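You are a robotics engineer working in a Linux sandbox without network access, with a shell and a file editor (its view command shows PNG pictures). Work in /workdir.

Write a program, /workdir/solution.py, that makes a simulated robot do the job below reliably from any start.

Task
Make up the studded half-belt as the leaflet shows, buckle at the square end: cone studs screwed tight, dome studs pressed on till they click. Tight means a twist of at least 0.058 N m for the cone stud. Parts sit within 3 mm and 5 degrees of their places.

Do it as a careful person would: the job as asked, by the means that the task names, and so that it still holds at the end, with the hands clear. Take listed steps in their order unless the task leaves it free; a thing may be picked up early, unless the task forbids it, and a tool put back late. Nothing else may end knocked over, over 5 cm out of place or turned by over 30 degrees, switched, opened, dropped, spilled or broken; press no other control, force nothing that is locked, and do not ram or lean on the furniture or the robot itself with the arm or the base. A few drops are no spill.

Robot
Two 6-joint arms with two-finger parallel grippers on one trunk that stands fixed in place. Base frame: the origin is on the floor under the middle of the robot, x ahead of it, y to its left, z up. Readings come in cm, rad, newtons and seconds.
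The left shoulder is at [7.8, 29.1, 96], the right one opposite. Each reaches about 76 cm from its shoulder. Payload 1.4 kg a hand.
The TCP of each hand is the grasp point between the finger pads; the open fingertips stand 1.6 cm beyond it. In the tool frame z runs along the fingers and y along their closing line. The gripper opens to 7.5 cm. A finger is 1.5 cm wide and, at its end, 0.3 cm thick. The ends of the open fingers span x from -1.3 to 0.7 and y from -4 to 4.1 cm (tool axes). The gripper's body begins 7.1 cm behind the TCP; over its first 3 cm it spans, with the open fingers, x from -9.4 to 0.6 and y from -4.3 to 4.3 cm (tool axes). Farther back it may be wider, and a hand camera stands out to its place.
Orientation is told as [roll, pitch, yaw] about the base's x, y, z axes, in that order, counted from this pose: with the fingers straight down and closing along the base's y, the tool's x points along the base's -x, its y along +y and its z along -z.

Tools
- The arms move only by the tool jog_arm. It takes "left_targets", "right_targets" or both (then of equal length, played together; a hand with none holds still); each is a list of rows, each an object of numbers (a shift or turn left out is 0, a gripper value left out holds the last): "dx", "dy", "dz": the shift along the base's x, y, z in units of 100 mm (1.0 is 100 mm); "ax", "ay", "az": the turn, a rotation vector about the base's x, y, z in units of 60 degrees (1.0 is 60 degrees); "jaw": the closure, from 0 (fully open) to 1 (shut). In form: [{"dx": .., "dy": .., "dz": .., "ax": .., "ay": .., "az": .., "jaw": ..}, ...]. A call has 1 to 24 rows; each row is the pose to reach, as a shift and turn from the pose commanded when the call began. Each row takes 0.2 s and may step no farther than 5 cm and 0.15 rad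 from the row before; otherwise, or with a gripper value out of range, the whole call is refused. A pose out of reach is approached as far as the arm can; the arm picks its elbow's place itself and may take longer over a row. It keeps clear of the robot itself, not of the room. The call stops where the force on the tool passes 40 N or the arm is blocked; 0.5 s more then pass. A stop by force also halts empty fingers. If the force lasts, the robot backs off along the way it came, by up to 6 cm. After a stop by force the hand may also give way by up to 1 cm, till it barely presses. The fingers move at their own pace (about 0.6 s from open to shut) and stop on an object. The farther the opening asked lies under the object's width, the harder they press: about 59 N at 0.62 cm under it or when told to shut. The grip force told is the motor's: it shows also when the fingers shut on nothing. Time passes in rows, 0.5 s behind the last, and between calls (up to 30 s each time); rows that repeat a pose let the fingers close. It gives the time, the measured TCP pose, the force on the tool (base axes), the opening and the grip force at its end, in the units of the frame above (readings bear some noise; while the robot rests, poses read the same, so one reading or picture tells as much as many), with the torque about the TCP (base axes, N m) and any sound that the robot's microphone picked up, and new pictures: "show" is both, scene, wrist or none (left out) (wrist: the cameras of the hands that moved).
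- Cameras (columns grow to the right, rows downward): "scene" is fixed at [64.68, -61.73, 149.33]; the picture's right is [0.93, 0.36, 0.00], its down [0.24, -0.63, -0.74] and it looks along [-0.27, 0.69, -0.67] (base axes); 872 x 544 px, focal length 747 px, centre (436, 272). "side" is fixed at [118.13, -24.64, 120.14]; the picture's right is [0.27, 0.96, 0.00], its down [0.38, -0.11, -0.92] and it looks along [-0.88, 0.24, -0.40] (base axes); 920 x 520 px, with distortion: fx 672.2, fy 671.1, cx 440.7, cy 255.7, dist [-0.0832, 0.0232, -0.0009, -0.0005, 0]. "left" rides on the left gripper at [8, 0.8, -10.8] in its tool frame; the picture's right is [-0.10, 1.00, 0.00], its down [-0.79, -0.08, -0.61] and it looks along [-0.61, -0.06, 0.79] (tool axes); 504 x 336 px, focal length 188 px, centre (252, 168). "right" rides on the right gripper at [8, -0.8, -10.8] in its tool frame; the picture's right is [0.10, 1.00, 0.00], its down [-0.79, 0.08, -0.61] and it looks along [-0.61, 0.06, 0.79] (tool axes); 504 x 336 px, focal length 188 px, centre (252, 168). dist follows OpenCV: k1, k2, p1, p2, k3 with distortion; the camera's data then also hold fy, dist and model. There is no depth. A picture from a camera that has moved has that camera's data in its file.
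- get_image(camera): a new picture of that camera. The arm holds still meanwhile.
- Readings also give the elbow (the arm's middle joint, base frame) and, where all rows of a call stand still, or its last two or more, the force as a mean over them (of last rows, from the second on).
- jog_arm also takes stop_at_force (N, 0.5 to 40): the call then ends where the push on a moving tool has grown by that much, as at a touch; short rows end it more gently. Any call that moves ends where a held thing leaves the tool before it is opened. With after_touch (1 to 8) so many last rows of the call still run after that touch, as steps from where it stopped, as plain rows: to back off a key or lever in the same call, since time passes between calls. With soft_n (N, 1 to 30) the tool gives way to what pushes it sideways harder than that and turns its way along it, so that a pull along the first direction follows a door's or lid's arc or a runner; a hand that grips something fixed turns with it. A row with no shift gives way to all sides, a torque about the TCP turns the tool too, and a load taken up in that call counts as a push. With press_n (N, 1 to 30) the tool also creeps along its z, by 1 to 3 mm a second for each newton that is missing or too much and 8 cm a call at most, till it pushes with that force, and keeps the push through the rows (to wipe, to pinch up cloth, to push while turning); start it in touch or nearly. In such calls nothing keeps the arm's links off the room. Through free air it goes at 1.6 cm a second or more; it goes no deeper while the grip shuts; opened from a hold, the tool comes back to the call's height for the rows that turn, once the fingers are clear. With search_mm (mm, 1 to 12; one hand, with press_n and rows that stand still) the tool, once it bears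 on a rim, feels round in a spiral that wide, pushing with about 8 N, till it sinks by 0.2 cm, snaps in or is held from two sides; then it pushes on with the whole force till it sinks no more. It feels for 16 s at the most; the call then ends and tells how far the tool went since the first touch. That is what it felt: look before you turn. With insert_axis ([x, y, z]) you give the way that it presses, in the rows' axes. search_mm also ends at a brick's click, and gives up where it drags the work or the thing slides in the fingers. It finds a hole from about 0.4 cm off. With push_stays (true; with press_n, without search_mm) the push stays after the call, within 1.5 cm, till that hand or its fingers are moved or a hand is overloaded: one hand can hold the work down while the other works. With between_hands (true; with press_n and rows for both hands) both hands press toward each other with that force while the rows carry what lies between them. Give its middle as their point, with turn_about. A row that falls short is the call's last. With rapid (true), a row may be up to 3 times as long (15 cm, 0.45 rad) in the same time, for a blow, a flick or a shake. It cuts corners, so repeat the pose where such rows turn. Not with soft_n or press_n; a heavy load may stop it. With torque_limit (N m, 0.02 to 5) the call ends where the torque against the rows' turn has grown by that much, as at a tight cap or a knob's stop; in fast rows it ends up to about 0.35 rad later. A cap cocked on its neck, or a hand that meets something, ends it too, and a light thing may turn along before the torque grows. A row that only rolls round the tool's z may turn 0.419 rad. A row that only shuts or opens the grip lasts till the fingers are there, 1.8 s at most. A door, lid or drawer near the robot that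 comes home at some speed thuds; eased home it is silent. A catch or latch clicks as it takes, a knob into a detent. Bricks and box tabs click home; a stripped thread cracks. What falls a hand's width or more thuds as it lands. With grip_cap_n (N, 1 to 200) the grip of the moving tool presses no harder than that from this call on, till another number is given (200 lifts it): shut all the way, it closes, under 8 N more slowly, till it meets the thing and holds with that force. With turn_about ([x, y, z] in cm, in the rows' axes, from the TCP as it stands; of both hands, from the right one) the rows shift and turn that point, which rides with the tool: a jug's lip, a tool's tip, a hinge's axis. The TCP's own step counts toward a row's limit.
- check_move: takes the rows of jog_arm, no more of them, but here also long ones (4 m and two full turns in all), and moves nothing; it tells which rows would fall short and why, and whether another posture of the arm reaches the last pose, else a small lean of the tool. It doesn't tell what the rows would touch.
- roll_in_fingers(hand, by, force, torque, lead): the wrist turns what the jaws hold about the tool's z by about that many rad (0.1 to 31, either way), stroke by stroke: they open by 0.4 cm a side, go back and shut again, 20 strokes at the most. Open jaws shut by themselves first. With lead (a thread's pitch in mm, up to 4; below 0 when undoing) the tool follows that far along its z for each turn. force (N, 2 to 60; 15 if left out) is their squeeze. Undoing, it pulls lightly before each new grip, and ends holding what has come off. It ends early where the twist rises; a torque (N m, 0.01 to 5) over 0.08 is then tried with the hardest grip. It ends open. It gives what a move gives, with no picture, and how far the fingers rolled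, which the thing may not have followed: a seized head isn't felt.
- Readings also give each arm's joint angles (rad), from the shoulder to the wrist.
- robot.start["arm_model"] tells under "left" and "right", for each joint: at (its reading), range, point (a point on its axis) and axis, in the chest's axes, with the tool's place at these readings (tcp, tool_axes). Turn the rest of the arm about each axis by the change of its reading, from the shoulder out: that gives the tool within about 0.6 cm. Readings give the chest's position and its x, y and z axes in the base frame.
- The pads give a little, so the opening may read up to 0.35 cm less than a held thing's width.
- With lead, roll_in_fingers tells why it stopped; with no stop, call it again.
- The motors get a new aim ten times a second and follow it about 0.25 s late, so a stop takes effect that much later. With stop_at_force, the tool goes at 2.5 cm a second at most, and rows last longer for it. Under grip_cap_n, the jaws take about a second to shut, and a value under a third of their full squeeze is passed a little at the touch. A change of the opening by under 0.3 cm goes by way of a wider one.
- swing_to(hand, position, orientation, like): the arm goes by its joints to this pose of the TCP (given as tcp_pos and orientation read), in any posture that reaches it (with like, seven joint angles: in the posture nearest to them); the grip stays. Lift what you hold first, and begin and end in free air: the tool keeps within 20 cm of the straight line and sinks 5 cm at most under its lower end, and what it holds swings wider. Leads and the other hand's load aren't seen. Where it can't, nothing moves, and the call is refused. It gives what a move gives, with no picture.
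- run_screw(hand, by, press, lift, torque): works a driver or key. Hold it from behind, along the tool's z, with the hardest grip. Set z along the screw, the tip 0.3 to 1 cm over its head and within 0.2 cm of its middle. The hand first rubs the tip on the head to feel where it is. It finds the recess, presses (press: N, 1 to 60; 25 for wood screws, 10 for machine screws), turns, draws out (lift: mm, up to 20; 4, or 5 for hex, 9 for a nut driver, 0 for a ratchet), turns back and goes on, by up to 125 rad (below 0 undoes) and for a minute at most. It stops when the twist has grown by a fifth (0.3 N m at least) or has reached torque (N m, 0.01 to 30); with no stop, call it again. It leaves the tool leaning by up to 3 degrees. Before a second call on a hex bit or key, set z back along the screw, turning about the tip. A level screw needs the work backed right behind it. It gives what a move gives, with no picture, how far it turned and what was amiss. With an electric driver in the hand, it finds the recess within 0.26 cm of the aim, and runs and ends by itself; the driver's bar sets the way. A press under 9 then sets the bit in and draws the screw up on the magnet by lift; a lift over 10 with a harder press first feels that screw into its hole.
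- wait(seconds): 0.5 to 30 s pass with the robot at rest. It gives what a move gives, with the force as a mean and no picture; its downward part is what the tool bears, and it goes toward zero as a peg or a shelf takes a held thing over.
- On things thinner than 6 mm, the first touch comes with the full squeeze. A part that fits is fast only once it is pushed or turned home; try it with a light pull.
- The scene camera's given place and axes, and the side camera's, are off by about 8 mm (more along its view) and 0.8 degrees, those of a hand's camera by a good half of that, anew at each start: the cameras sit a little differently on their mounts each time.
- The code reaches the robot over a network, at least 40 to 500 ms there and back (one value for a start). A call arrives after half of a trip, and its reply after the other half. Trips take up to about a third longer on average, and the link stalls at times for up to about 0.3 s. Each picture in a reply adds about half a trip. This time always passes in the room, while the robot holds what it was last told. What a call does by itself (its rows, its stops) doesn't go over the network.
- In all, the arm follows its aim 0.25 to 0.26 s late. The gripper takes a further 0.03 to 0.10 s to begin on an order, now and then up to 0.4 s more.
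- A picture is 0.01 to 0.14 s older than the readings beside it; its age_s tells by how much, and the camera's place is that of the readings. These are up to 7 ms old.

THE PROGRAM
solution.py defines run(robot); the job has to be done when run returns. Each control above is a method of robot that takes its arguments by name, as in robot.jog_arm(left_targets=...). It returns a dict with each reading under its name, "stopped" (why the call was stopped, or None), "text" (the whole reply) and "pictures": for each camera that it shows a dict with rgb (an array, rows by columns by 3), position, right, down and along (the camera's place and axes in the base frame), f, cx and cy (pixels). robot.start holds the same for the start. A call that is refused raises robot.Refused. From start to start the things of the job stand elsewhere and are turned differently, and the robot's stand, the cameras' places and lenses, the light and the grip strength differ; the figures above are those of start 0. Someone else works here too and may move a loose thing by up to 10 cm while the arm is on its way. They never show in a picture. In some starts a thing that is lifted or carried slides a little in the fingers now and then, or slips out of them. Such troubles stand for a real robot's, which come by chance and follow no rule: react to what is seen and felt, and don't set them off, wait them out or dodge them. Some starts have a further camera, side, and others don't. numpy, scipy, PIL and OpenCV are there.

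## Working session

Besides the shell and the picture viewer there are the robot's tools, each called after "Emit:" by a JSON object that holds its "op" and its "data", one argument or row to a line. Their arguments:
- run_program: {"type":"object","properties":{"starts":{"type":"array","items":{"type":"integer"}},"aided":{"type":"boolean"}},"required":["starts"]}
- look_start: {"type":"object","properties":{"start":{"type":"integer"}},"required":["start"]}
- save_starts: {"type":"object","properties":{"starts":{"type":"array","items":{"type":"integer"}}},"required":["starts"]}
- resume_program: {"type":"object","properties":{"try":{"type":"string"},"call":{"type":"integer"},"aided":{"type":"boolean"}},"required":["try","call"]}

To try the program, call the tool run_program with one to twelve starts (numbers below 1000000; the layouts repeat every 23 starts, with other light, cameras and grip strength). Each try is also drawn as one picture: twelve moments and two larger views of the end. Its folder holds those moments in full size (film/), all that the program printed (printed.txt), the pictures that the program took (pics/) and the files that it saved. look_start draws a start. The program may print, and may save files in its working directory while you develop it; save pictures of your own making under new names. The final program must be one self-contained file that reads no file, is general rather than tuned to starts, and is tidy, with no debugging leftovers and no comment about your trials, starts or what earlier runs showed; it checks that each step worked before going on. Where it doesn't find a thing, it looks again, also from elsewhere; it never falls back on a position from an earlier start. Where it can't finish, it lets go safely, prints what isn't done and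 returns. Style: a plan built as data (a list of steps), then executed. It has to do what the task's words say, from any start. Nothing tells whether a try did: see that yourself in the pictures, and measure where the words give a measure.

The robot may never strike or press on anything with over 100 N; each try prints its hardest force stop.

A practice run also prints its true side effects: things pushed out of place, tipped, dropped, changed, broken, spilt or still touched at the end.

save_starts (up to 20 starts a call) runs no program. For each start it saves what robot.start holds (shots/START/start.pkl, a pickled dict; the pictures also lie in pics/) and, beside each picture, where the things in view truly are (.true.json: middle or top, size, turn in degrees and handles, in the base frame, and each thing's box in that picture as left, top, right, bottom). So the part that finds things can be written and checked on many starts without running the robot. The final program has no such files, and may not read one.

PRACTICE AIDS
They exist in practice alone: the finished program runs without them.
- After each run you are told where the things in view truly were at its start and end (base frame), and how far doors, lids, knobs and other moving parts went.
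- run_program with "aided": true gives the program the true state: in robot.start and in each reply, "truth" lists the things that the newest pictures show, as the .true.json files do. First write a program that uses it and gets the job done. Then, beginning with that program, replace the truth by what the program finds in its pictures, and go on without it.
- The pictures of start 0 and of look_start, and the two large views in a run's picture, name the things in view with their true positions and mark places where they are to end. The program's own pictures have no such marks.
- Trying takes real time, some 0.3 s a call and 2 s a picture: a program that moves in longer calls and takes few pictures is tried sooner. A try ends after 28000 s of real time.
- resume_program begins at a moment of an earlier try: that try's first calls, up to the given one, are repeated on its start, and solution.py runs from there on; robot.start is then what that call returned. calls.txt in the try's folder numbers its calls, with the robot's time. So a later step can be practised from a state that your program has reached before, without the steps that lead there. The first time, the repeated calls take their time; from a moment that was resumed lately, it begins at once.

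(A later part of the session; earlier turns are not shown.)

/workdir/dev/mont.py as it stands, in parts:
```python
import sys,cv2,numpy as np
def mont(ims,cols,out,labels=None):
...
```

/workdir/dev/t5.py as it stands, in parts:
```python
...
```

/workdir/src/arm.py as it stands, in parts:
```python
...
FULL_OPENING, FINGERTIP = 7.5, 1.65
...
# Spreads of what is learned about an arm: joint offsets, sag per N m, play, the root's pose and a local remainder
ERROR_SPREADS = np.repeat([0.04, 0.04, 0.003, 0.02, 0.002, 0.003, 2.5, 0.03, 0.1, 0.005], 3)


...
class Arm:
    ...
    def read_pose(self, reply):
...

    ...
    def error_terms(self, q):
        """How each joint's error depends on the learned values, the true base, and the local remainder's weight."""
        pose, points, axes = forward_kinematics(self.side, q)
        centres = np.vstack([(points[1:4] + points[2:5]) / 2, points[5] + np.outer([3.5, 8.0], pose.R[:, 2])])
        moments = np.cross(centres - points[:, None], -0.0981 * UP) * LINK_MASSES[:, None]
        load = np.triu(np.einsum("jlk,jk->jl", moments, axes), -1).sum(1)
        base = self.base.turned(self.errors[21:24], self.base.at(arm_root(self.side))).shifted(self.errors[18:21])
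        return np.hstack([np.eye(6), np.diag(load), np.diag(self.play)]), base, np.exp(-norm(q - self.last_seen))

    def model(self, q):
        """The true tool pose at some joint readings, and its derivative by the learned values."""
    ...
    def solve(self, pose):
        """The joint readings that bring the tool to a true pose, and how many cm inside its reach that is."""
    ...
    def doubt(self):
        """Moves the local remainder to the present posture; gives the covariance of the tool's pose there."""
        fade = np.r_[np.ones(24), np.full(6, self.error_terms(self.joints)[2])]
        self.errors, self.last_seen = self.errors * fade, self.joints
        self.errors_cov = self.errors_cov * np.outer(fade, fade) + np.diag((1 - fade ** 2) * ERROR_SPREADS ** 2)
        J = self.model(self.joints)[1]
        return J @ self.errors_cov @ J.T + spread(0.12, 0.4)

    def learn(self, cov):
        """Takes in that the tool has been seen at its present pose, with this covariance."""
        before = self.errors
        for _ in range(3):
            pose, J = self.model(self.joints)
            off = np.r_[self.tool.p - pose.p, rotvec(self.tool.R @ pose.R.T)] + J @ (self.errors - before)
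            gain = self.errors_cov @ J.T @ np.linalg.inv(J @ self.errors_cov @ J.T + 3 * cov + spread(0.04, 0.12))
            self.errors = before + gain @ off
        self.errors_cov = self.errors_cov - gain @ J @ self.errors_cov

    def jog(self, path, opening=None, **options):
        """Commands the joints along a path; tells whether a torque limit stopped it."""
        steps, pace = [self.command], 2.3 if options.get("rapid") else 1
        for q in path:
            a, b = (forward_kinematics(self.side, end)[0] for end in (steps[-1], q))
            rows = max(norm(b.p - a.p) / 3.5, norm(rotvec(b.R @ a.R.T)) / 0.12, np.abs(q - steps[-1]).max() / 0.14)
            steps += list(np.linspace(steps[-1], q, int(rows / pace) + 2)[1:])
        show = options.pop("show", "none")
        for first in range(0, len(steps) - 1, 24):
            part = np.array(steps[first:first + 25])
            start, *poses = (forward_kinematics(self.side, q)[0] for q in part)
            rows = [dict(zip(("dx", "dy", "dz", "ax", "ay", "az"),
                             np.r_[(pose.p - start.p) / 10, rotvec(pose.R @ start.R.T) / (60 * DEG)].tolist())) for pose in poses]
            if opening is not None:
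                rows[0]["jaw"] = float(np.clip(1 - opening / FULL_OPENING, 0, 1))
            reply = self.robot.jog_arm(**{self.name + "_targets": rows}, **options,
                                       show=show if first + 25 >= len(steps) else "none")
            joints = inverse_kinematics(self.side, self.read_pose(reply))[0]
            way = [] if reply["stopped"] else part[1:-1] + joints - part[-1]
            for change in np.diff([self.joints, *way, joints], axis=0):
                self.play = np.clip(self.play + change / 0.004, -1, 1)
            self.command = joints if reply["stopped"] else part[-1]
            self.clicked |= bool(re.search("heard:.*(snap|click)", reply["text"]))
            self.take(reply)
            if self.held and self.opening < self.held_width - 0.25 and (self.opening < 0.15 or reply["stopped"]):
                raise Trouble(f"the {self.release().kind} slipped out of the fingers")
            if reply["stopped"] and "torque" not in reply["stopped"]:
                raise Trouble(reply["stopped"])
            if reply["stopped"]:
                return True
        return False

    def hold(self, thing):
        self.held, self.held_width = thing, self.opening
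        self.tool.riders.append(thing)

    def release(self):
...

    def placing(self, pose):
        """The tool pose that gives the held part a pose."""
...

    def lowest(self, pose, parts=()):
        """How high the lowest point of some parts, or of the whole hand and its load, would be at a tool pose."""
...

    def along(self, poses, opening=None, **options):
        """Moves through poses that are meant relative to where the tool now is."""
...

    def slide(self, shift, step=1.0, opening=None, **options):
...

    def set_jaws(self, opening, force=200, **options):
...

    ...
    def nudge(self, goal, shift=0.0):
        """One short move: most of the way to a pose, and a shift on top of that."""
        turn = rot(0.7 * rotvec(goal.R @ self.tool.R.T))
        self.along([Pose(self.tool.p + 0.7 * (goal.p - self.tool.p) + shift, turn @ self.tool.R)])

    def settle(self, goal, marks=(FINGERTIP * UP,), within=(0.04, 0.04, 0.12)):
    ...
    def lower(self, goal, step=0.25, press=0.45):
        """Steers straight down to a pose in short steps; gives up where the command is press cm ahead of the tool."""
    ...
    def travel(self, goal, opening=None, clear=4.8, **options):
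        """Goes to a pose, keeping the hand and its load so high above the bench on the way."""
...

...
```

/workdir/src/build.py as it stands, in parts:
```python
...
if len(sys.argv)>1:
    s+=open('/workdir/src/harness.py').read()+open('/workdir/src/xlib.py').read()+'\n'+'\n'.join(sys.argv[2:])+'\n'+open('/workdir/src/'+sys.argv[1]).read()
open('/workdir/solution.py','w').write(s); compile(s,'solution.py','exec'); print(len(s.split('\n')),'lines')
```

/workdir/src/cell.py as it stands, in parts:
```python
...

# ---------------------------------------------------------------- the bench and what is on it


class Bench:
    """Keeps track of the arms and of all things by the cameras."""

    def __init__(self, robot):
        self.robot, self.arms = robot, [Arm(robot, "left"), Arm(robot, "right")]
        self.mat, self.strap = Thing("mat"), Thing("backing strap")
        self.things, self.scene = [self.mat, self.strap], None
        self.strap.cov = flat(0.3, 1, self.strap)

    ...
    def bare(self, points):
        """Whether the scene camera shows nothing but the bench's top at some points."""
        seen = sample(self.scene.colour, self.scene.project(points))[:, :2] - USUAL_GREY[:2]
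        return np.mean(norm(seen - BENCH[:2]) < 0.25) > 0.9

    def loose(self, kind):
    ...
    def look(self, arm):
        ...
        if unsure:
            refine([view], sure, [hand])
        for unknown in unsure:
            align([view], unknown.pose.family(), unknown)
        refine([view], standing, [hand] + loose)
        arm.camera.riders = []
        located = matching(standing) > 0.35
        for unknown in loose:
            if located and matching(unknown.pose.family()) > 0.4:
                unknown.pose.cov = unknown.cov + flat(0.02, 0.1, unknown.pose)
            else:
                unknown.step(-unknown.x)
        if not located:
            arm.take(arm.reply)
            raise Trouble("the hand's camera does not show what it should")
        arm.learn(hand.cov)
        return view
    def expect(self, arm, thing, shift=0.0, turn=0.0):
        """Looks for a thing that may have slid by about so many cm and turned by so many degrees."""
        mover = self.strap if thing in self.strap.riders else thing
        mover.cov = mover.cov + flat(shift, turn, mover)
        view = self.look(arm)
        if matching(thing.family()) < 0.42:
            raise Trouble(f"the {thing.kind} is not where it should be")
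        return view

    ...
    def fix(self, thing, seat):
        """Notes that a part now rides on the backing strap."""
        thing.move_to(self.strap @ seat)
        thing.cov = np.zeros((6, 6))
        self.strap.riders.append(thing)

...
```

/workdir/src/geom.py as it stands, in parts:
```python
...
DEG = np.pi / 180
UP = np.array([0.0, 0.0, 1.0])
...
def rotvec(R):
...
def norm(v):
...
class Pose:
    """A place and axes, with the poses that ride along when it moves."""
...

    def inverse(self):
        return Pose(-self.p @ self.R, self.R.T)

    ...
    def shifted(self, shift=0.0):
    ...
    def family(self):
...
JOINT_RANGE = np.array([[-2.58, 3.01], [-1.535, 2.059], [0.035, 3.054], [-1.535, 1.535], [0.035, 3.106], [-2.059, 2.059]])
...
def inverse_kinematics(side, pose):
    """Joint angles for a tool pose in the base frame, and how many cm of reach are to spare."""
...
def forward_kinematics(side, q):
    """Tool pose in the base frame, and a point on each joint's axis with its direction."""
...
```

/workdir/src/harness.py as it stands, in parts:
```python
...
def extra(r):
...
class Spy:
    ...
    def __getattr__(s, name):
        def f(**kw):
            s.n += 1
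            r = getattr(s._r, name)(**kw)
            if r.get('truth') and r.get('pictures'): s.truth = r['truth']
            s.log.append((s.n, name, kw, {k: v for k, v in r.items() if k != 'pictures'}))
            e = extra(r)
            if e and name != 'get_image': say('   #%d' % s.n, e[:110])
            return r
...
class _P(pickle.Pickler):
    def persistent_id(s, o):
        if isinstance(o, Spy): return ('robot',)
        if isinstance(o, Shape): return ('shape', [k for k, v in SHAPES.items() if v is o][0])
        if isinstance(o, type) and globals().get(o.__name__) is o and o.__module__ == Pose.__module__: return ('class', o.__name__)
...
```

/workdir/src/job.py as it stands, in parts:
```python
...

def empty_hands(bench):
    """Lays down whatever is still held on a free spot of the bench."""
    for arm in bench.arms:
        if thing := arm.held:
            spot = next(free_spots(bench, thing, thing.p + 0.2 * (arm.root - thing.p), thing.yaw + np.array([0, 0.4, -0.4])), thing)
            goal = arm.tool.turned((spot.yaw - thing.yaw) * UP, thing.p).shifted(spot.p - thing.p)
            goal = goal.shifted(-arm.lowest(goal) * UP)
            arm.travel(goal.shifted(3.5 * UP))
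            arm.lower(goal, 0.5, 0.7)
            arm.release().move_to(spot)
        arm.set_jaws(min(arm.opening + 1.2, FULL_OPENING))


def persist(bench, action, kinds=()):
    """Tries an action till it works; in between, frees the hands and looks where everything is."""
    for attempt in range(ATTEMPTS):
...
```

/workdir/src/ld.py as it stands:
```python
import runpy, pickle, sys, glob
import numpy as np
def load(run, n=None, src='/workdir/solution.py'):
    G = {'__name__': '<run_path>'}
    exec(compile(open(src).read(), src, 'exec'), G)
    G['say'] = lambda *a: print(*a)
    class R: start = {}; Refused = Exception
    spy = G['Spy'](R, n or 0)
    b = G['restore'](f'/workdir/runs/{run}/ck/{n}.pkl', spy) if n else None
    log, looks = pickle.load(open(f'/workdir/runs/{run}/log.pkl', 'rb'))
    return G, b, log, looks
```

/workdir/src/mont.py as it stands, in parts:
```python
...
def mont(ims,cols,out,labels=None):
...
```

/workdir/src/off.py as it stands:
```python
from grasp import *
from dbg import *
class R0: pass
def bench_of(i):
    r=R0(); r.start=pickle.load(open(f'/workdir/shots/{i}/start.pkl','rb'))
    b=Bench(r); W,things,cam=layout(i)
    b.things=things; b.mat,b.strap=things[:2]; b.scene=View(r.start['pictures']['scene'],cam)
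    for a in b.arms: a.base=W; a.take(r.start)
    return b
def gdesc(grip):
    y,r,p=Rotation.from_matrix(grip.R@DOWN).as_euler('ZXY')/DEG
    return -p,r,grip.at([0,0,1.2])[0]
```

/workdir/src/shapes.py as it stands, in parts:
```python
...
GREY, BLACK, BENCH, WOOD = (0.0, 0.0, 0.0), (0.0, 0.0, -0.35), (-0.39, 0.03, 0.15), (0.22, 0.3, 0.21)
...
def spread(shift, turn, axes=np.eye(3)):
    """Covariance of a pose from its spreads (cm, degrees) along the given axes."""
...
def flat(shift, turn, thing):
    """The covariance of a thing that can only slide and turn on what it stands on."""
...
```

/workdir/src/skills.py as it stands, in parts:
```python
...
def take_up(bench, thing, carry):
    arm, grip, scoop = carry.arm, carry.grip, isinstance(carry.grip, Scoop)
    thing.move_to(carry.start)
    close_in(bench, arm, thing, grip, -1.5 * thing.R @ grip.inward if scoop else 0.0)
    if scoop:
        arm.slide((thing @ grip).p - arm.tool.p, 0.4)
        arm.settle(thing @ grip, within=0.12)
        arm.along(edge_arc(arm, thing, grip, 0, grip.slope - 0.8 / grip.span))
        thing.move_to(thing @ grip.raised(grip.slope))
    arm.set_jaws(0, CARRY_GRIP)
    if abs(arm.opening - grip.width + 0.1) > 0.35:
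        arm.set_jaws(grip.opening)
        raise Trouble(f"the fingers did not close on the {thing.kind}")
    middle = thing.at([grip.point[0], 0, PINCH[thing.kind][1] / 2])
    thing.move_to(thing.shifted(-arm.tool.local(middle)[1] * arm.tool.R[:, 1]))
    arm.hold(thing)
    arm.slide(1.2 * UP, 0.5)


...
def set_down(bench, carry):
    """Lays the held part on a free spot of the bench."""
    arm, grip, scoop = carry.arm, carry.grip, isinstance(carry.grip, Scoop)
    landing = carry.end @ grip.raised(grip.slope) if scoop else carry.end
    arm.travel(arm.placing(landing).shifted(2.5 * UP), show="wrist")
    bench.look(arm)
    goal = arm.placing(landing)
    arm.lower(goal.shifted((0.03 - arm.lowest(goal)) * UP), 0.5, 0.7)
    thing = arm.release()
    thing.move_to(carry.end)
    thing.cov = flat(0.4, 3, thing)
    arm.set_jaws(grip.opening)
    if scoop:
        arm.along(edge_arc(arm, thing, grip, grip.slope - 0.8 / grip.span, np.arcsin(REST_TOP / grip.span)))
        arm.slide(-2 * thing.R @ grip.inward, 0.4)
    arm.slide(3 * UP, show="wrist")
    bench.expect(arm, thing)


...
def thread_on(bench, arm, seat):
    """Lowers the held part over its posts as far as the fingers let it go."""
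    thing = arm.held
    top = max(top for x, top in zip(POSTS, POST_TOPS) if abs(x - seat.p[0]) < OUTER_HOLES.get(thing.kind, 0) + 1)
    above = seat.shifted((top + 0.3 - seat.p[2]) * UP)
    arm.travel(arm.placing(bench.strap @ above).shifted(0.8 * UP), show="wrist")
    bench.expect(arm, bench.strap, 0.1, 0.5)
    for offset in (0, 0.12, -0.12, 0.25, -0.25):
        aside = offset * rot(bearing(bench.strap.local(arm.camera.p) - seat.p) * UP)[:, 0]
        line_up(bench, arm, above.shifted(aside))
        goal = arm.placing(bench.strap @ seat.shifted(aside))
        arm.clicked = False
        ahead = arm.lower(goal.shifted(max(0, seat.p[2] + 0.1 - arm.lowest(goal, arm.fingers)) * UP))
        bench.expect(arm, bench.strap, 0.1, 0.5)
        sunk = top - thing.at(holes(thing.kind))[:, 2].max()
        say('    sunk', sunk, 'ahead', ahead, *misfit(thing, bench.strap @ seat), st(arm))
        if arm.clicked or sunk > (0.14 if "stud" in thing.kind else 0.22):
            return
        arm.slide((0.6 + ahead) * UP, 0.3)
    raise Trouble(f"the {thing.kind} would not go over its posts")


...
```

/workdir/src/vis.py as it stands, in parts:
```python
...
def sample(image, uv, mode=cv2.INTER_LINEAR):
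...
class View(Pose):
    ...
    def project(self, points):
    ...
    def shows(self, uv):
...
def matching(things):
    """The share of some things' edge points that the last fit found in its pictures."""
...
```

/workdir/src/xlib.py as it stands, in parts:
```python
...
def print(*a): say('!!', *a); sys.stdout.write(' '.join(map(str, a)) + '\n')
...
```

View /workdir/tmp/m.png

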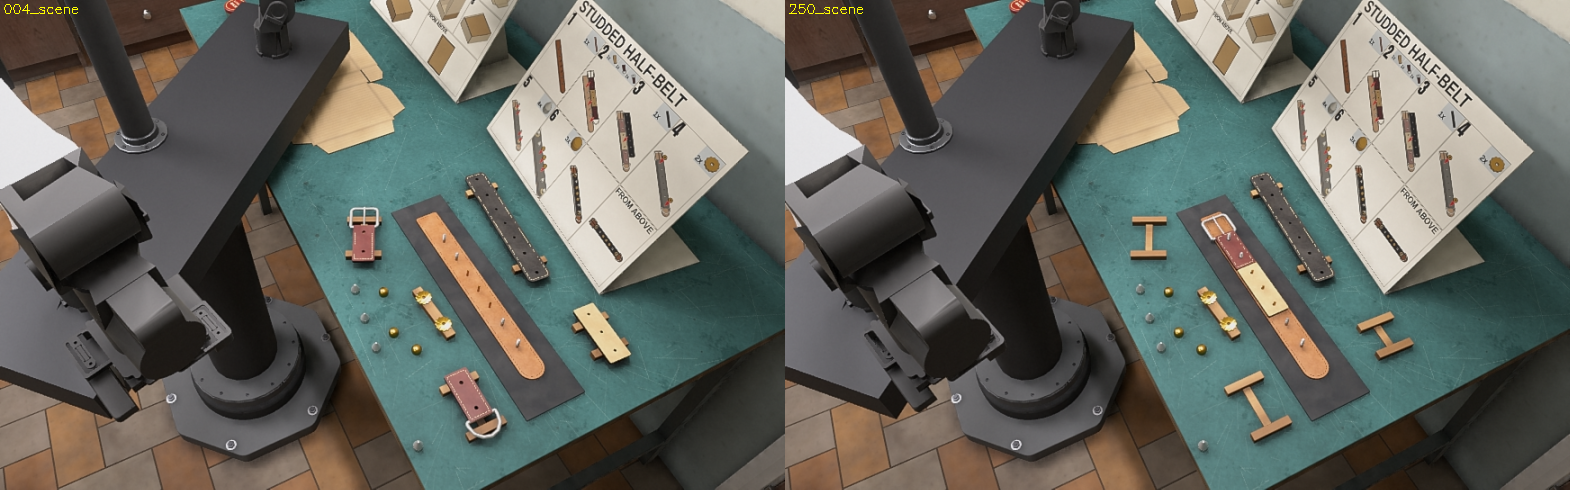

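```bash
cd /workdir; export OPENBLAS_NUM_THREADS=1; cat > tmp/a.py <<'E'
import sys; sys.path.insert(0,'/workdir/src')
from ld import *
for run,ck,ai in (('019_start18',142,1),('019_start18',142,0),('019_start0',107,0)):
    G,b,log,looks=load(run,ck); globals().update({k:v for k,v in G.items() if k not in('print','__name__','run','looks','log')})
    a=b.arms[ai]; R={n:r for n,name,kw,r in log if name=='jog_arm'}
    L=[l for l in looks if l[1]==a.name]
    a.errors=L[-1][8].copy(); a.errors[24:]=0; a.errors[12:18]=0
    rows=[]
    for l in L:
        n=max(k for k in R if k<=l[0] and np.abs(inverse_kinematics(a.side,a.read_pose(R[k]))[0]-l[2]).max()<1e-6); r=R[n]
        a.play=l[3]; pose,J=a.model(l[2]); off=np.r_[l[6]-pose.p,rotvec(l[7]@pose.R.T)]+J@a.errors
        p,pts,ax=forward_kinematics(a.side,l[2]); F=np.array(r[a.name+'_wrist_force']);T=np.array(r[a.name+'_torque'])
        tau=np.cross(ax,(p.p-pts)/100)@F+ax@T
        rows.append((n,J,off,tau,l[3]))
    W=1/np.r_[[.04]*3,[.15*DEG]*3]
    def fit(feat,sp):
        A=np.vstack([np.c_[J[:,:12]*ERROR_SPREADS[:12],J[:,18:24]*ERROR_SPREADS[18:24],np.hstack([J[:,:6]*f for f in feat(tau,pl)])*sp]*W[:,None] for n,J,off,tau,pl in rows]); y=np.concatenate([r[2]*W for r in rows])
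        x=np.linalg.solve(A.T@A+np.eye(A.shape[1]),A.T@y); res=(y-A@x).reshape(-1,6)/W
        return res,x[18:]*sp
    print(run,a.name,len(rows))
    for name,feat,sp in (('none',lambda t,p:[0*t],.003),('play',lambda t,p:[p],.003),('tau',lambda t,p:[t],.003),('tanh.5',lambda t,p:[np.tanh(t/.5)],.003),('tanh.1',lambda t,p:[np.tanh(t/.1)],.003),('both',lambda t,p:[p,t],.003)):
        res,x=fit(feat,sp); print(f'{name:8}',np.sqrt((res**2).mean(0))*[10,10,10,1/DEG,1/DEG,1/DEG],x*1000)
    res,x=fit(lambda t,p:[0*t],.003)
    if ai==1 or 0:
        for (n,J,off,tau,pl),r in zip(rows,res):
            u=J[:3,0]/norm(J[:3,0]); print(n,np.array([r[:3]@u,r[:3]@np.cross(u,UP),r[2]]),tau[:4],pl)
E
python tmp/a.py
```

```text
019_start18 right 18
none     [0.91 0.42 0.54 0.15 0.08 0.14] [0. 0. 0. 0. 0. 0.]
play     [0.75 0.39 0.47 0.12 0.09 0.16] [-1.22 -1.09  0.15  0.26 -2.33 -0.47]
tau      [0.89 0.39 0.38 0.12 0.09 0.13] [ 0.25  0.79 -1.31  0.55 -5.09  0.63]
tanh.5   [0.85 0.37 0.45 0.12 0.11 0.14] [ 0.72  0.75 -1.43  0.08 -5.46  0.74]
tanh.1   [0.82 0.37 0.47 0.11 0.13 0.14] [ 0.59  0.65 -1.09 -0.18 -2.5   0.52]
both     [0.76 0.31 0.34 0.12 0.09 0.16] [-1.22 -0.53 -0.99  0.4  -2.3  -0.49  0.08  0.59 -1.63  0.48 -3.82  1.  ]
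4 [ 0.12 -0.02  0.04] [-0.03  0.95  1.39  1.27] [ 1.    1.   -1.    1.    0.01  0.01]
5 [-0.07  0.03  0.02] [-0.51  0.71  1.75  1.88] [ 1.  1. -1. -1. -1. -1.]
6 [-0. -0. -0.] [-0.03 -0.84 -0.62 -0.16] [ 1.    0.84  1.   -1.    1.    1.  ]
66 [ 0.03 -0.05  0.09] [-0.17 -1.22  0.12  0.21] [ 1.  1. -1. -1.  1.  1.]
72 [-0.02  0.02  0.01] [-0.05 -0.42  0.62  0.34] [ 0.23  0.96 -1.   -0.43 -0.78 -0.89]
80 [-0.17 -0.03  0.02] [ 0.01 -0.95  0.25 -0.11] [ 1.    1.   -1.   -1.   -0.92 -0.95]
92 [ 0.14 -0.01 -0.01] [-0.04  1.18  0.11  0.22] [-1. -1.  1.  1. -1. -1.]
144 [0.12 0.02 0.04] [ 0.14 -0.8  -0.45 -0.08] [ 1.  1.  1. -1.  1.  1.]
148 [-0.11  0.03 -0.04] [-0.1  -0.69 -0.71 -0.35] [ 1.    1.    0.48 -1.    0.23 -0.85]
151 [-0.08 -0.   -0.12] [-0.08  0.23 -1.56 -1.26] [ 1.   -0.13  0.72 -0.1  -1.   -0.74]
155 [-0.05  0.04 -0.02] [-0.37  0.57  1.17  0.73] [ 0.73  0.1  -1.   -0.99  0.72 -0.65]
159 [ 0.14 -0.01  0.13] [ 0.42 -0.82 -0.29  0.12] [ 1.  1.  1. -1.  1.  1.]
163 [ 0.13  0.02 -0.  ] [-0.86  1.63  1.99  1.41] [ 0.1   0.51 -1.    0.9   1.   -1.  ]
170 [-0.02 -0.   -0.03] [ 0.24 -0.57 -1.22 -1.1 ] [ 0.71  0.22  0.16  0.51  0.83 -0.57]
173 [-0.04  0.01 -0.01] [ 0.5  -0.82 -1.34 -1.09] [ 0.81  0.21  0.54  0.1   1.   -0.52]
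175 [-0.16 -0.03 -0.03] [ 0.07 -0.53 -1.39 -1.31] [1.   0.46 0.06 0.46 1.   0.68]
186 [ 0.01 -0.01 -0.04] [ 0.62 -1.91 -2.55 -1.9 ] [-0.4   0.04  1.   -1.    1.    0.25]
197 [ 0.04 -0.01 -0.05] [ 0.2  -1.1  -2.28 -2.03] [-0.45  0.58  1.   -1.    0.12 -1.  ]
019_start18 left 22
none     [0.54 0.73 0.78 0.19 0.21 0.11] [0. 0. 0. 0. 0. 0.]
play     [0.52 0.7  0.66 0.19 0.2  0.08] [-0.59 -1.06 -0.24  0.94 -0.17 -1.75]
tau      [0.5  0.71 0.59 0.19 0.22 0.11] [-0.24  1.33 -2.25  1.72  2.41  1.21]
tanh.5   [0.53 0.72 0.68 0.19 0.21 0.11] [-0.27  1.44 -2.51  1.52  2.58  1.53]
tanh.1   [0.52 0.72 0.72 0.19 0.21 0.11] [-0.55  0.72 -1.51  0.82  1.75  1.19]
both     [0.47 0.69 0.55 0.18 0.22 0.08] [-0.7  -0.75 -0.42  1.15  0.03 -1.81  0.    0.6  -1.87  2.14  2.58  0.65]
019_start0 left 32
none     [0.39 0.7  0.53 0.1  0.12 0.13] [0. 0. 0. 0. 0. 0.]
play     [0.32 0.65 0.3  0.09 0.1  0.12] [-0.72 -1.19 -0.24 -0.85 -1.35 -0.18]
tau      [0.42 0.68 0.33 0.1  0.11 0.12] [-0.41  1.28 -1.3   1.09 -0.26  0.38]
tanh.5   [0.42 0.67 0.39 0.1  0.12 0.12] [-0.19  1.3  -0.81  0.07 -0.55  0.57]
tanh.1   [0.41 0.68 0.45 0.09 0.12 0.12] [-0.14  0.77 -0.24 -0.23  0.12  0.19]
both     [0.33 0.64 0.28 0.09 0.1  0.12] [-0.71 -1.01 -0.39 -0.93 -1.46 -0.21 -0.2   0.29 -0.55  0.49 -1.97  0.48]
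```

```bash
cd /workdir; export OPENBLAS_NUM_THREADS=1; python - <<'E'
s=open('tmp/a.py').read()
s=s[:s.index("    for name,feat,sp in")]+'''
    res,x=fit(lambda t,p:[p*[0,1,1,1,1,1]],.003)
    q1={n:inverse_kinematics(a.side,a.read_pose(r))[0][0] for n,r in R.items()}
    prev=None
    for (n,J,off,tau,pl),r in zip(rows,res):
        e=r[:3]@J[:3,0]/norm(J[:3,0])**2
        if prev:
            h=np.array([q1[k] for k in sorted(q1) if prev[0]<=k<=n]); print(n,f'{e*1000:5.1f}',np.round(np.diff(h)*1000,1).tolist())
        prev=(n,e)
'''
open('tmp/b.py','w').write(s)
E
python tmp/b.py
```

```text
019_start18 right 18
5  -1.3 [-2.3]
6  -0.2 [80.8]
66  -0.1 [-967.6, 0.5, -1.4, 0.3, 0.2, 0.0, 0.2, -0.3, 0.3, 0.0, 0.0, 0.0, 0.0, 0.0, 0.2, -0.2, 0.0, 0.0, 0.2, 0.0, 0.0, 0.0, 0.0, 0.0, 0.0, 0.0, 0.0, 0.0, 0.3, -0.3, 0.3, 0.0, -0.3, 0.3, 0.0, 0.0, -0.3, 0.3, 0.0, 0.0, 0.0, 0.0, 0.0, 0.0, 0.0, 0.0, 0.0, 0.4, 0.0, 0.0, 0.0, -1.2, 634.8, 152.3]
72  -0.1 [-0.5, -1.9, -2.0, 2.0, -0.9, 0.3]
80  -3.1 [10.1, -0.3, 1.3, 0.4, 0.4, 539.5, 26.6]
92   2.9 [16.6, 8.2, -0.8, 0.3, -2.2, 0.8, 1.9, 0.1, 3.2, -0.9, -31.3, -2.8]
144   2.0 [-1331.0, 0.2, 0.0, 0.0, 0.0, -0.2, 0.0, 0.0, 0.0, 0.0, 0.0, 0.0, 0.0, 0.0, 0.0, -0.2, 0.0, 0.0, 0.0, -0.3, 0.3, 0.0, -0.3, 0.0, 0.0, 0.0, 0.0, 0.0, 0.0, 0.0, 0.6, -0.3, 0.0, 0.0, -0.2, 0.0, 0.0, 0.0, 0.0, 0.0, 0.0, 0.0, 0.0, 0.0, 649.6]
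148  -1.8 [3.7, -1.9, 1.0, 1.6]
151  -0.6 [0.4, 0.1]
155  -1.0 [-2.7, 3.7, -1.1]
159   2.2 [0.1, -1.0, 204.4]
163   2.2 [-3.6, 0.2, 0.3, -0.4]
170  -0.3 [1.5, 1.2, -0.4, -0.3, -0.2, 0.7]
173  -0.8 [1.5, -0.8]
175  -2.8 [3.5]
186   0.2 [1.9, -0.5, -4.4, -0.9, 1.1, -3.3, 0.8, -1.1, 1.4, 1.0]
197   1.0 [1.2, -0.1, 0.5, -0.1, 0.4, -2.2, 1.8, -0.2, -0.9, -0.6]
019_start18 left 22
10  -0.3 [81.4]
12   0.6 [108.8, 1.2]
13  -1.8 [329.3]
19  -3.1 [23.1, -1.4, 0.7, -1.0, -0.8, 1.3]
21  -3.1 [4.3]
25  -1.2 [1.3, 0.9, -273.0]
34  -0.9 [12.1, 2.0, -0.2, -0.0, 0.0, 0.1, 0.9, -0.5, -0.8]
43   0.1 [1.1, -1.5, 1.9, 1.2, -0.4, 0.1, -2.7, 1.4]
49  -0.1 [-0.1, -1.5, 1.8, -0.2, 0.9]
59   0.8 [0.3, -0.8, -0.2, -0.9, 0.9, 0.4, -0.5, 0.3, -0.3]
63   0.6 [-1.3, 2.6, -0.5]
94   2.7 [-1132.3, -0.7, 0.7, -0.2, 0.3, 0.0, 0.0, -0.2, -0.6, 0.0, 0.0, 0.0, 0.0, 0.3, 0.2, 0.0, 0.0, 0.0, 0.0, 0.0, 0.0, 0.0, 0.0, 0.0, 0.0, 0.0, 0.3, -0.1, 0.0, 1082.1]
99   0.2 [1.0, 5.3, 2.0, -3.7, 7.0]
103  -1.1 [0.0, -3.6, 47.3]
106  -0.9 [4.5, 2.8, -1.6]
111  -1.0 [1.8, -1.7, 1.1, -1.0]
114   1.7 [2.9, -3.7]
126  -0.5 [-0.9, 2.9, -2.9, 2.5, -1.0, 0.3, -0.7, 0.5, -1.8, 2.6, 0.8]
130   0.8 [-2.4, 0.3, 0.6]
139   1.4 [-0.5, 0.2, 0.9, -0.5, 0.2, -0.3, 0.3, -1.0]
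142   0.7 [0.2, 0.3]
019_start0 left 32
10  -0.7 [-24.5]
11   2.1 [-17.6]
12  -1.4 [205.2]
15   1.4 [-3.6, 0.9, 1.3]
19  -0.5 [-1.5, -1.2, -264.8]
22  -0.5 [-3.6, 2.1, 1.2]
32   1.4 [-0.2, 0.3, 2.8, -0.6, -1.2, -0.4, 1.9, -0.3, -2.6]
36   0.8 [0.7, -1.4, -0.4]
37   2.3 [-144.1]
44  -0.4 [0.8, 0.1, -0.7, -0.9, -0.9, 0.3, 2.4]
48  -3.5 [-1.3, 0.4, 139.0]
55  -3.1 [-0.3, -1.5, 0.1, -0.7, 0.5, -0.9, 2.5]
61  -1.8 [-1.7, -0.4, 1.0, 0.1, 0.5]
65  -0.9 [1.1, -1.3, -0.1]
66   0.5 [336.1]
74   1.7 [-4.0, -1.3, -0.6, 0.7, -0.7, -0.2, 0.5, -1.0]
76   0.8 [1.0]
80  -1.5 [0.3, -0.7, -239.7]
85   0.9 [3.2, -2.6, -0.0, -0.4, -1.4]
92   0.4 [0.2, 0.0, 0.5, 0.9, -0.3, -0.5]
104  -0.7 [-0.1, 0.3, -0.5, 0.2, -1.6, 1.1, 0.5, 0.9, -0.6, -0.2, 0.9]
107  -1.1 [0.2, 0.1]
108  -0.0 [-323.1]
111   1.4 [1.4, -3.8, 1.3]
115   1.2 [-0.1, -0.7, 323.4]
133  -0.1 [-307.2, -2.8, 0.5, -0.6, 0.2, -0.2, 34.4, 2.0, 0.8, -1.0, 0.2, 1.2, -0.5, 0.5, 0.2, -684.8, 629.5]
137   0.7 [-0.8, 0.1, 1.3, -1.5]
141  -1.3 [-0.3, 0.6, 273.8]
154  -0.3 [-599.2, -1.3, 0.7, -0.7, -0.8, 2.4, -4.5, 1.4, 0.3, 0.0, -253.0, 363.0]
157   1.0 [-0.8, -1.5, 0.0]
161   2.0 [1.4, 0.8, 550.7]
```

```bash
cd /workdir; python src/mont.py 2 0.75 - runs/019_start0/v/115l.jpg runs/019_start0/v/141l.jpg runs/019_start18/v/080r.jpg runs/019_start18/v/107l.jpg; cat src/dbg.py src/t5.py
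```

```text
from vis import *
import pickle, json, glob, time, sys
from mont import mont
np.set_printoptions(precision=3, suppress=True, linewidth=200)
def layout(i):
    L=pickle.load(open('/workdir/tmp/layouts.pkl','rb'))[i]
    W=Pose(*L['things'][0][1:]).inverse()
    return W,[Thing('backing strap' if k=='belt' else k,W@Pose(p,R)) for k,p,R in L['things']],W@Pose(*L['cam'])
def campose(pic):
    u,_,vt=np.linalg.svd(np.c_[pic['right'],pic['down'],pic['along']]); return Pose(pic['position'],u@vt)
def draw(view,e=None,sc=2,crop=None,gamma=1):
    im=np.ascontiguousarray((255*(view.rgb[...,::-1]/255)**gamma).astype(np.uint8))
    x0,y0,x1,y1=crop or (0,0,*view.size)
    im=cv2.resize(im[y0:y1,x0:x1],None,fx=sc,fy=sc,interpolation=cv2.INTER_CUBIC)
    if e is None: e=Edges(view,view.things).search(1.5)
    if e is not False:
      for uv,w,m in zip(view.project(e.points()),e.weight,e.miss()):
        c=(255,0,0) if w<0.3 else (0,255,0) if abs(m)<0.5 else (0,0,255)
        q=((uv-[x0,y0]+.5)*sc-.5)
        cv2.circle(im,tuple(int(round(k)) for k in q),1 if sc>2 else 0,c,-1)
    return im
def all_truth(i):
    th={}
    for f in glob.glob(f'/workdir/shots/{i}/pics/*.true.json'):
        for t in json.load(open(f))['things']: th[(t['name'],tuple(t['centre']))]=t
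    return list(th.values())
from off import *
ims=[]
for i in map(int,sys.argv[1:]):
    b=bench_of(i); im=np.full((330,520,3),255,np.uint8); px=lambda p:(np.asarray(p)[...,:2]*[8,-8]+[260,165]).astype(np.int32)
    for t in b.things:
        for s in t.shape.solids: cv2.polylines(im,[cv2.convexHull(px(t.at(s.corners)))],True,(0,0,0) if 'rest' not in t.kind else (0,140,200),1)
    f=[t for t in b.things if t.kind=='filler strip'][0]
    for a,c in zip(b.arms,((255,0,0),(0,0,255))):
        r=a.base.at(arm_root(a.side)); cv2.line(im,tuple(px(r).tolist()),tuple(px(f.p).tolist()),c,1); cv2.circle(im,tuple(px(r).tolist()),68*8,c,1)
    ims.append(im)
mont(ims,3,'../tmp/m.png',sys.argv[1:])
```

View /workdir/tmp/m.png

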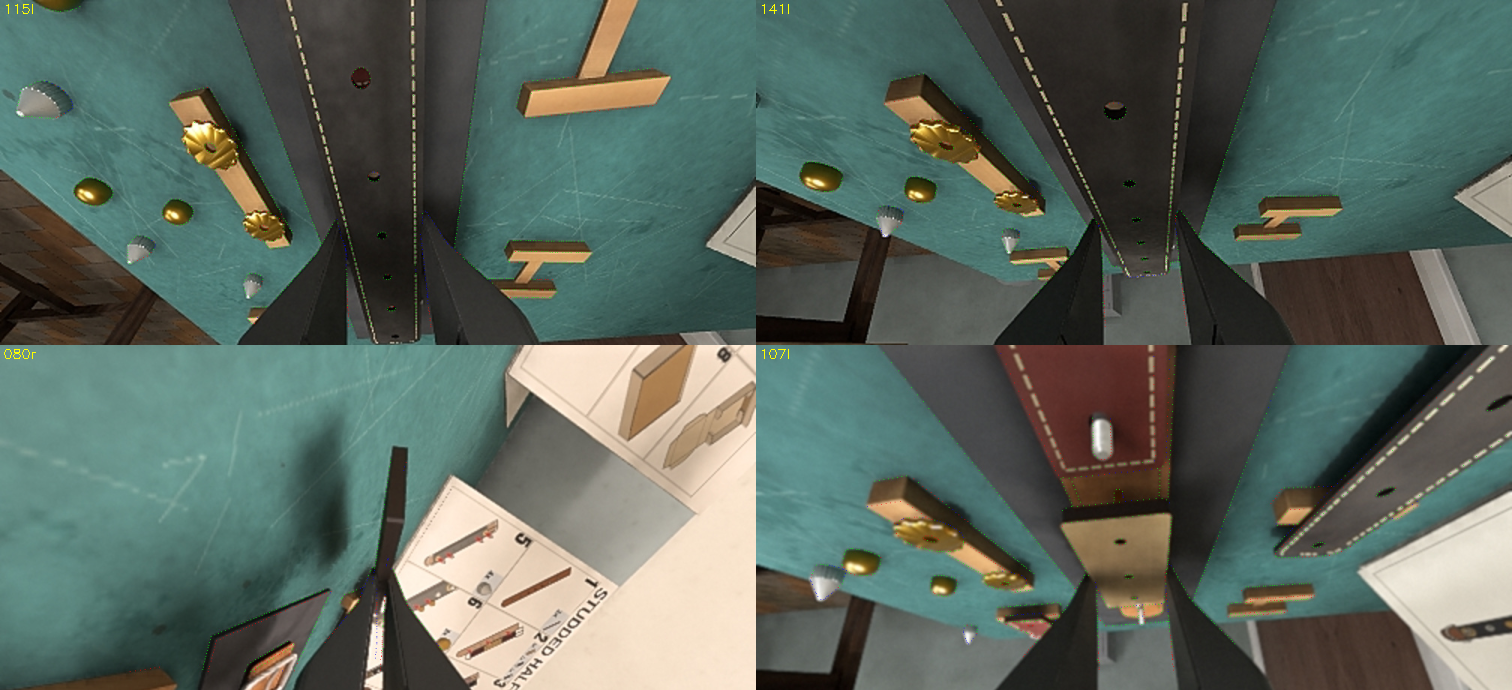

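```bash
cd /workdir; python src/mont.py 2 2 280,0,680,300 runs/019_start18/v/103l.jpg runs/019_start18/v/107l.jpg; cd src; cat > ../tmp/c.py <<'E'
import sys; sys.path.insert(0,'/workdir/src')
from off import *
ims=[]
for i in (0,3,6,11,18,21):
    b=bench_of(i); g=np.stack(np.meshgrid(np.arange(-50,35,.2),np.arange(35,-30,-.2),[0]),-1)[:,:,0]
    uv=b.scene.project(g); im=np.ascontiguousarray((sample(b.scene.rgb,uv)*b.scene.shows(uv)[...,None])[...,::-1].astype(np.uint8))
    cv2.rectangle(im,(int((-34+50)*5),int((35-15)*5)),(int((22+50)*5),int((35+19)*5)),(0,0,255),1); ims.append(im)
mont(ims,3,'/workdir/tmp/m2.png')
E
python ../tmp/c.py
```

```text
(no output)
```

View /workdir/tmp/m.png

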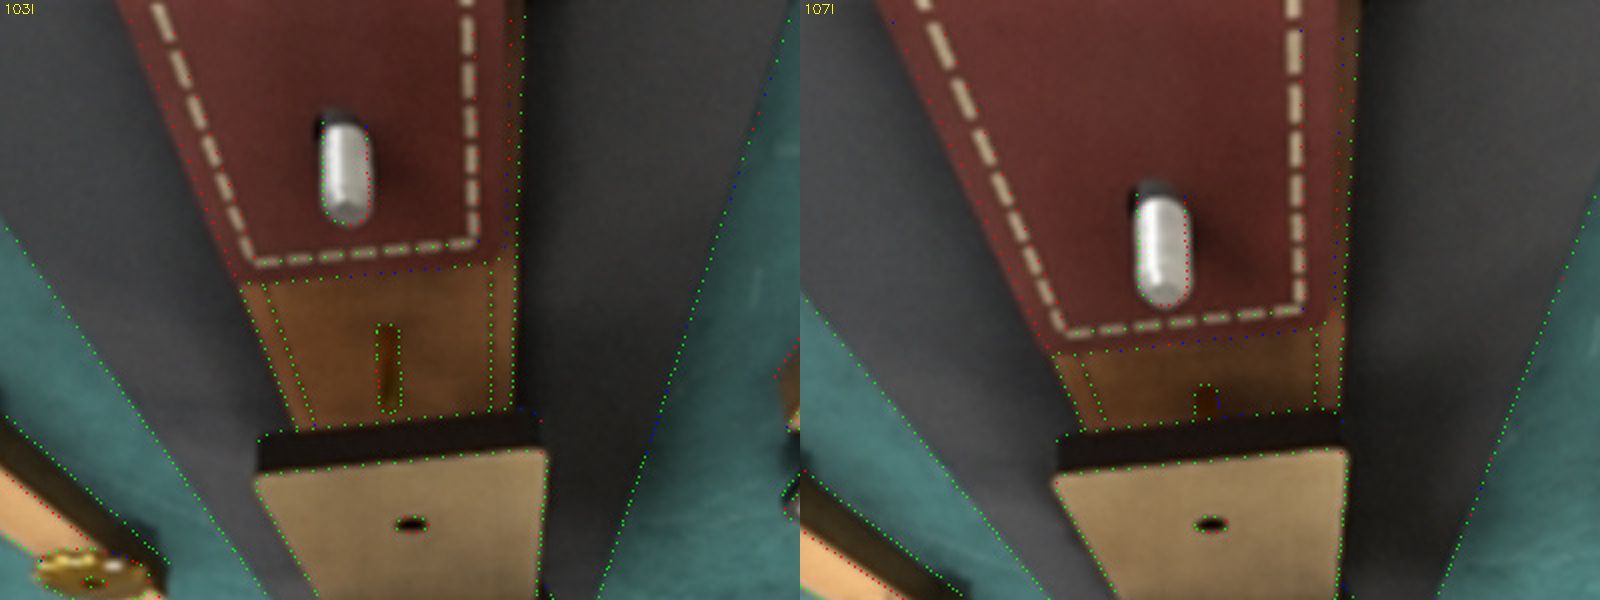

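View /workdir/tmp/m2.png

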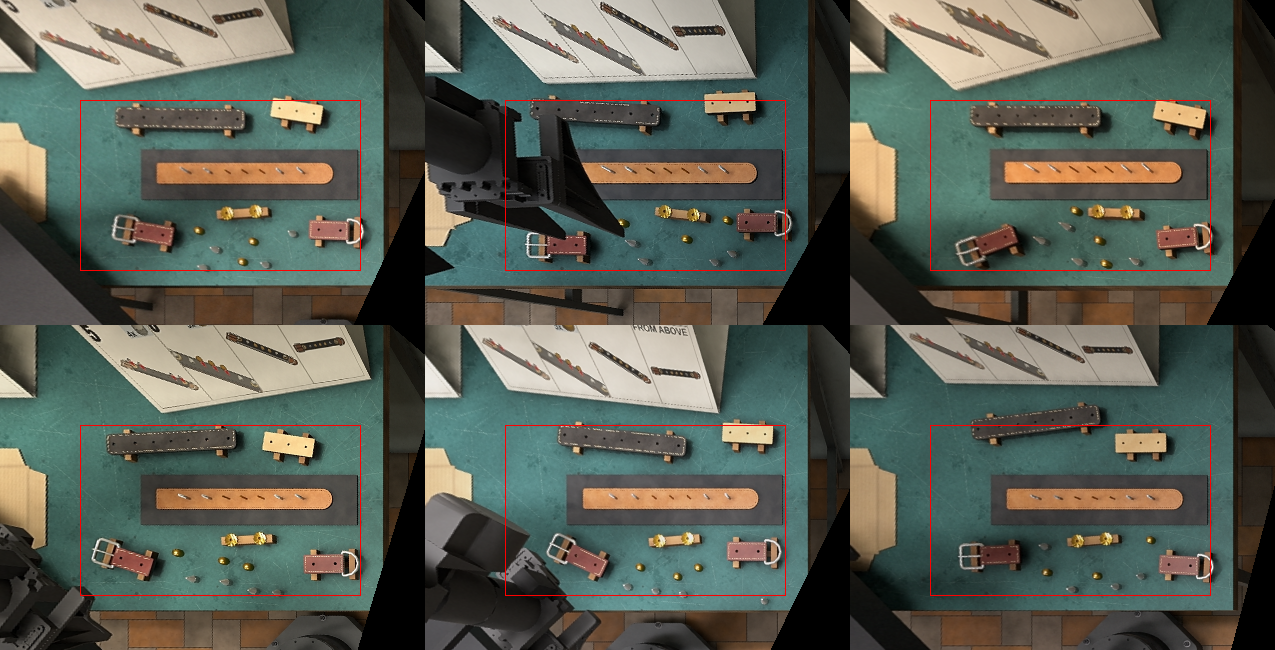

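```bash
cd /workdir/src; cat > ed.py <<'E'
def rep(f, *pairs):
    p = '/workdir/src/' + f; s = open(p).read()
    for a, b in zip(pairs[::2], pairs[1::2]):
        assert s.count(a) == 1, (f, s.count(a), a[:70])
        s = s.replace(a, b)
    open(p, 'w').write(s)
def between(f, a, b, new):
    p = '/workdir/src/' + f; s = open(p).read()
    assert s.count(a) == 1, (f, s.count(a), a)
    i = s.index(a); j = s.index(b, i + 1) if b else len(s)
    open(p, 'w').write(s[:i] + new + s[j:])
E
python - <<'E'
from ed import *
rep('arm.py',
'''ERROR_SPREADS = np.repeat([0.04, 0.04, 0.003, 0.02, 0.002, 0.003, 2.5, 0.03, 0.1, 0.005], 3)
''','''ERROR_SPREADS = np.repeat([0.04, 0.04, 0.003, 0.02, 0.002, 0.003, 2.5, 0.03, 0.07, 0.004], 3)
# The first joint is free to lie anywhere within its backlash (rad), unseen by its reading; one learned value tells where
BACKLASH, SLACK = 0.003, 12
''',
'''np.diag(load), np.diag(self.play)]), base, np.exp(-norm(q - self.last_seen))''',
'''np.diag(load), np.diag([1, *self.play[1:]])]), base, np.exp(-norm(q - self.last_seen))''',
'''        fade = np.r_[np.ones(24), np.full(6, self.error_terms(self.joints)[2])]
        self.errors, self.last_seen = self.errors * fade, self.joints
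        self.errors_cov = self.errors_cov * np.outer(fade, fade) + np.diag((1 - fade ** 2) * ERROR_SPREADS ** 2)
''','''        fade = np.r_[np.ones(24), np.full(6, self.error_terms(self.joints)[2])]
        self.errors = self.errors * fade
        fade[24:] *= 0.85
        fade[SLACK], self.last_seen = 0.85 * (norm(self.joints - self.last_seen) < 0.1), self.joints
        self.errors_cov = self.errors_cov * np.outer(fade, fade) + np.diag((1 - fade ** 2) * ERROR_SPREADS ** 2)
''',
'''            off = np.r_[self.tool.p - pose.p, rotvec(self.tool.R @ pose.R.T)] + J @ (self.errors - before)
            gain = self.errors_cov @ J.T @ np.linalg.inv(J @ self.errors_cov @ J.T + 3 * cov + spread(0.04, 0.12))
            self.errors = before + gain @ off
        self.errors_cov = self.errors_cov - gain @ J @ self.errors_cov
''','''            gain = self.errors_cov @ J.T @ np.linalg.inv(J @ self.errors_cov @ J.T + 3 * cov + spread(0.02, 0.08))
            self.errors = before + gain @ (self.tool - pose + J @ (self.errors - before))
        self.errors_cov = self.errors_cov - gain @ J @ self.errors_cov
        self.errors[SLACK] = np.clip(self.errors[SLACK], -BACKLASH, BACKLASH)
        self.errors[24:] += self.tool - self.model(self.joints)[0]
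''',
'''        for q in path:
            a, b''','''        for q in np.clip(path, JOINT_RANGE[:, 0] + 0.02, JOINT_RANGE[:, 1] - 0.02):
            a, b''',
'''                self.play = np.clip(self.play + change / 0.004, -1, 1)
''','''                self.play = np.clip(self.play + change / 0.004, -1, 1)
            swing = joints[0] - self.joints[0]
            self.errors[SLACK] = np.clip(self.errors[SLACK] - 0.85 * swing, -BACKLASH, BACKLASH) * (abs(swing) < 0.04)
''',
'''        self.along([Pose(self.tool.p + 0.7 * (goal.p - self.tool.p) + shift, turn @ self.tool.R)])
''','''        aim = Pose(self.tool.p + 0.7 * (goal.p - self.tool.p) + shift, turn @ self.tool.R)
        change = self.solve(aim)[0] - self.solve(self.tool)[0]
        if abs(change[0]) > 0.2 * BACKLASH:
            change[0] += 0.7 * (np.sign(change[0]) * BACKLASH + self.errors[SLACK])
        self.jog([self.command + change])
''',
'''    def hold(self, thing):
        self.held, self.held_width = thing, self.opening
''','''    def hold(self, thing, carry):
        self.held, self.held_width, self.carry = thing, self.opening, carry
''')
rep('geom.py','''    def inverse(self):''','''    def __sub__(self, other):
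        return np.r_[self.p - other.p, rotvec(self.R @ other.R.T)]

    def inverse(self):''')
rep('cell.py',
'''        return np.mean(norm(seen - BENCH[:2]) < 0.25) > 0.9
''','''        return np.mean(norm(seen - BENCH[:2]) < 0.25) > 0.9 and (np.clip(points, *WORK_AREA) == points).all()
''',
'''class Bench:''','''WORK_AREA = (-38, -19, 0), (23, 15, 1)


class Bench:''',
'''# ---------------------------------------------------------------- the bench and what is on it

''','''# ---------------------------------------------------------------- the bench and what is on it
''',
'''            if located and matching(unknown.pose.family()) > 0.4:''','''            if located and matching(unknown.pose.family()) > 0.4 and unknown.pose not in self.strap.riders:''',
'''        if matching(thing.family()) < 0.42:''','''        if matching(thing.family()) < 0.42 and sum(member.shown for member in thing.family()) > 8 * len(thing.family()):''',
'''        thing.cov = np.zeros((6, 6))
        self.strap.riders''','''        thing.cov = flat(0.03, 0.3, thing)
        self.strap.riders''')
rep('skills.py','arm.hold(thing)','arm.hold(thing, carry)',
'''    """Lays the held part on a free spot of the bench."""''','''    """Lays the held part on a free spot of the bench or on its rest."""''',
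'''    arm.lower(goal.shifted((0.03 - arm.lowest(goal)) * UP), 0.5, 0.7)
''','''    height = min(arm.lowest(goal), arm.lowest(goal, [arm.held]) - carry.end.p[2])
    arm.lower(goal.shifted((0.03 - height) * UP), 0.5, 0.7)
''',
'''    arm.travel(arm.placing(bench.strap @ above).shifted(0.8 * UP), show="wrist")
    bench.expect(arm, bench.strap, 0.1, 0.5)
    for offset in (0, 0.12, -0.12, 0.25, -0.25):
''','''    lookouts = [above.shifted([0, y, 0.8]) for y in ((5, 0) if thing.kind == "face strap" else (0,))]
    for offset in (0, 0, 0.12, -0.12, 0.25, -0.25):
        for lookout in lookouts:
            arm.travel(arm.placing(bench.strap @ lookout), clear=3.2 if thing.kind == "face strap" else 4.8, show="wrist")
            bench.expect(arm, bench.strap, 0.1, 0.5)
''')
between('job.py','def empty_hands','def persist','''def empty_hands(bench):
    """Puts back whatever is still held, and lifts the open hands clear."""
    for arm in bench.arms:
        if arm.held:
            with contextlib.suppress(Trouble):
                set_down(bench, arm.carry if isinstance(arm.carry.grip, Scoop) else arm.carry._replace(end=arm.carry.start))
        if arm.held:
            arm.lower(arm.tool.shifted(-arm.lowest(arm.tool) * UP), 0.5, 0.7)
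            arm.release()
        if arm.lowest(arm.tool) < 4:
            arm.set_jaws(min(arm.opening + 1.2, FULL_OPENING))
            arm.slide(4 * UP)


''')
rep('harness.py',"            e = extra(r)\n","            e = re.sub(r'stops so far: [^|]*(\\| )?', '', extra(r))\n")
E
python build.py xw.py
```

```text
1619 lines
```

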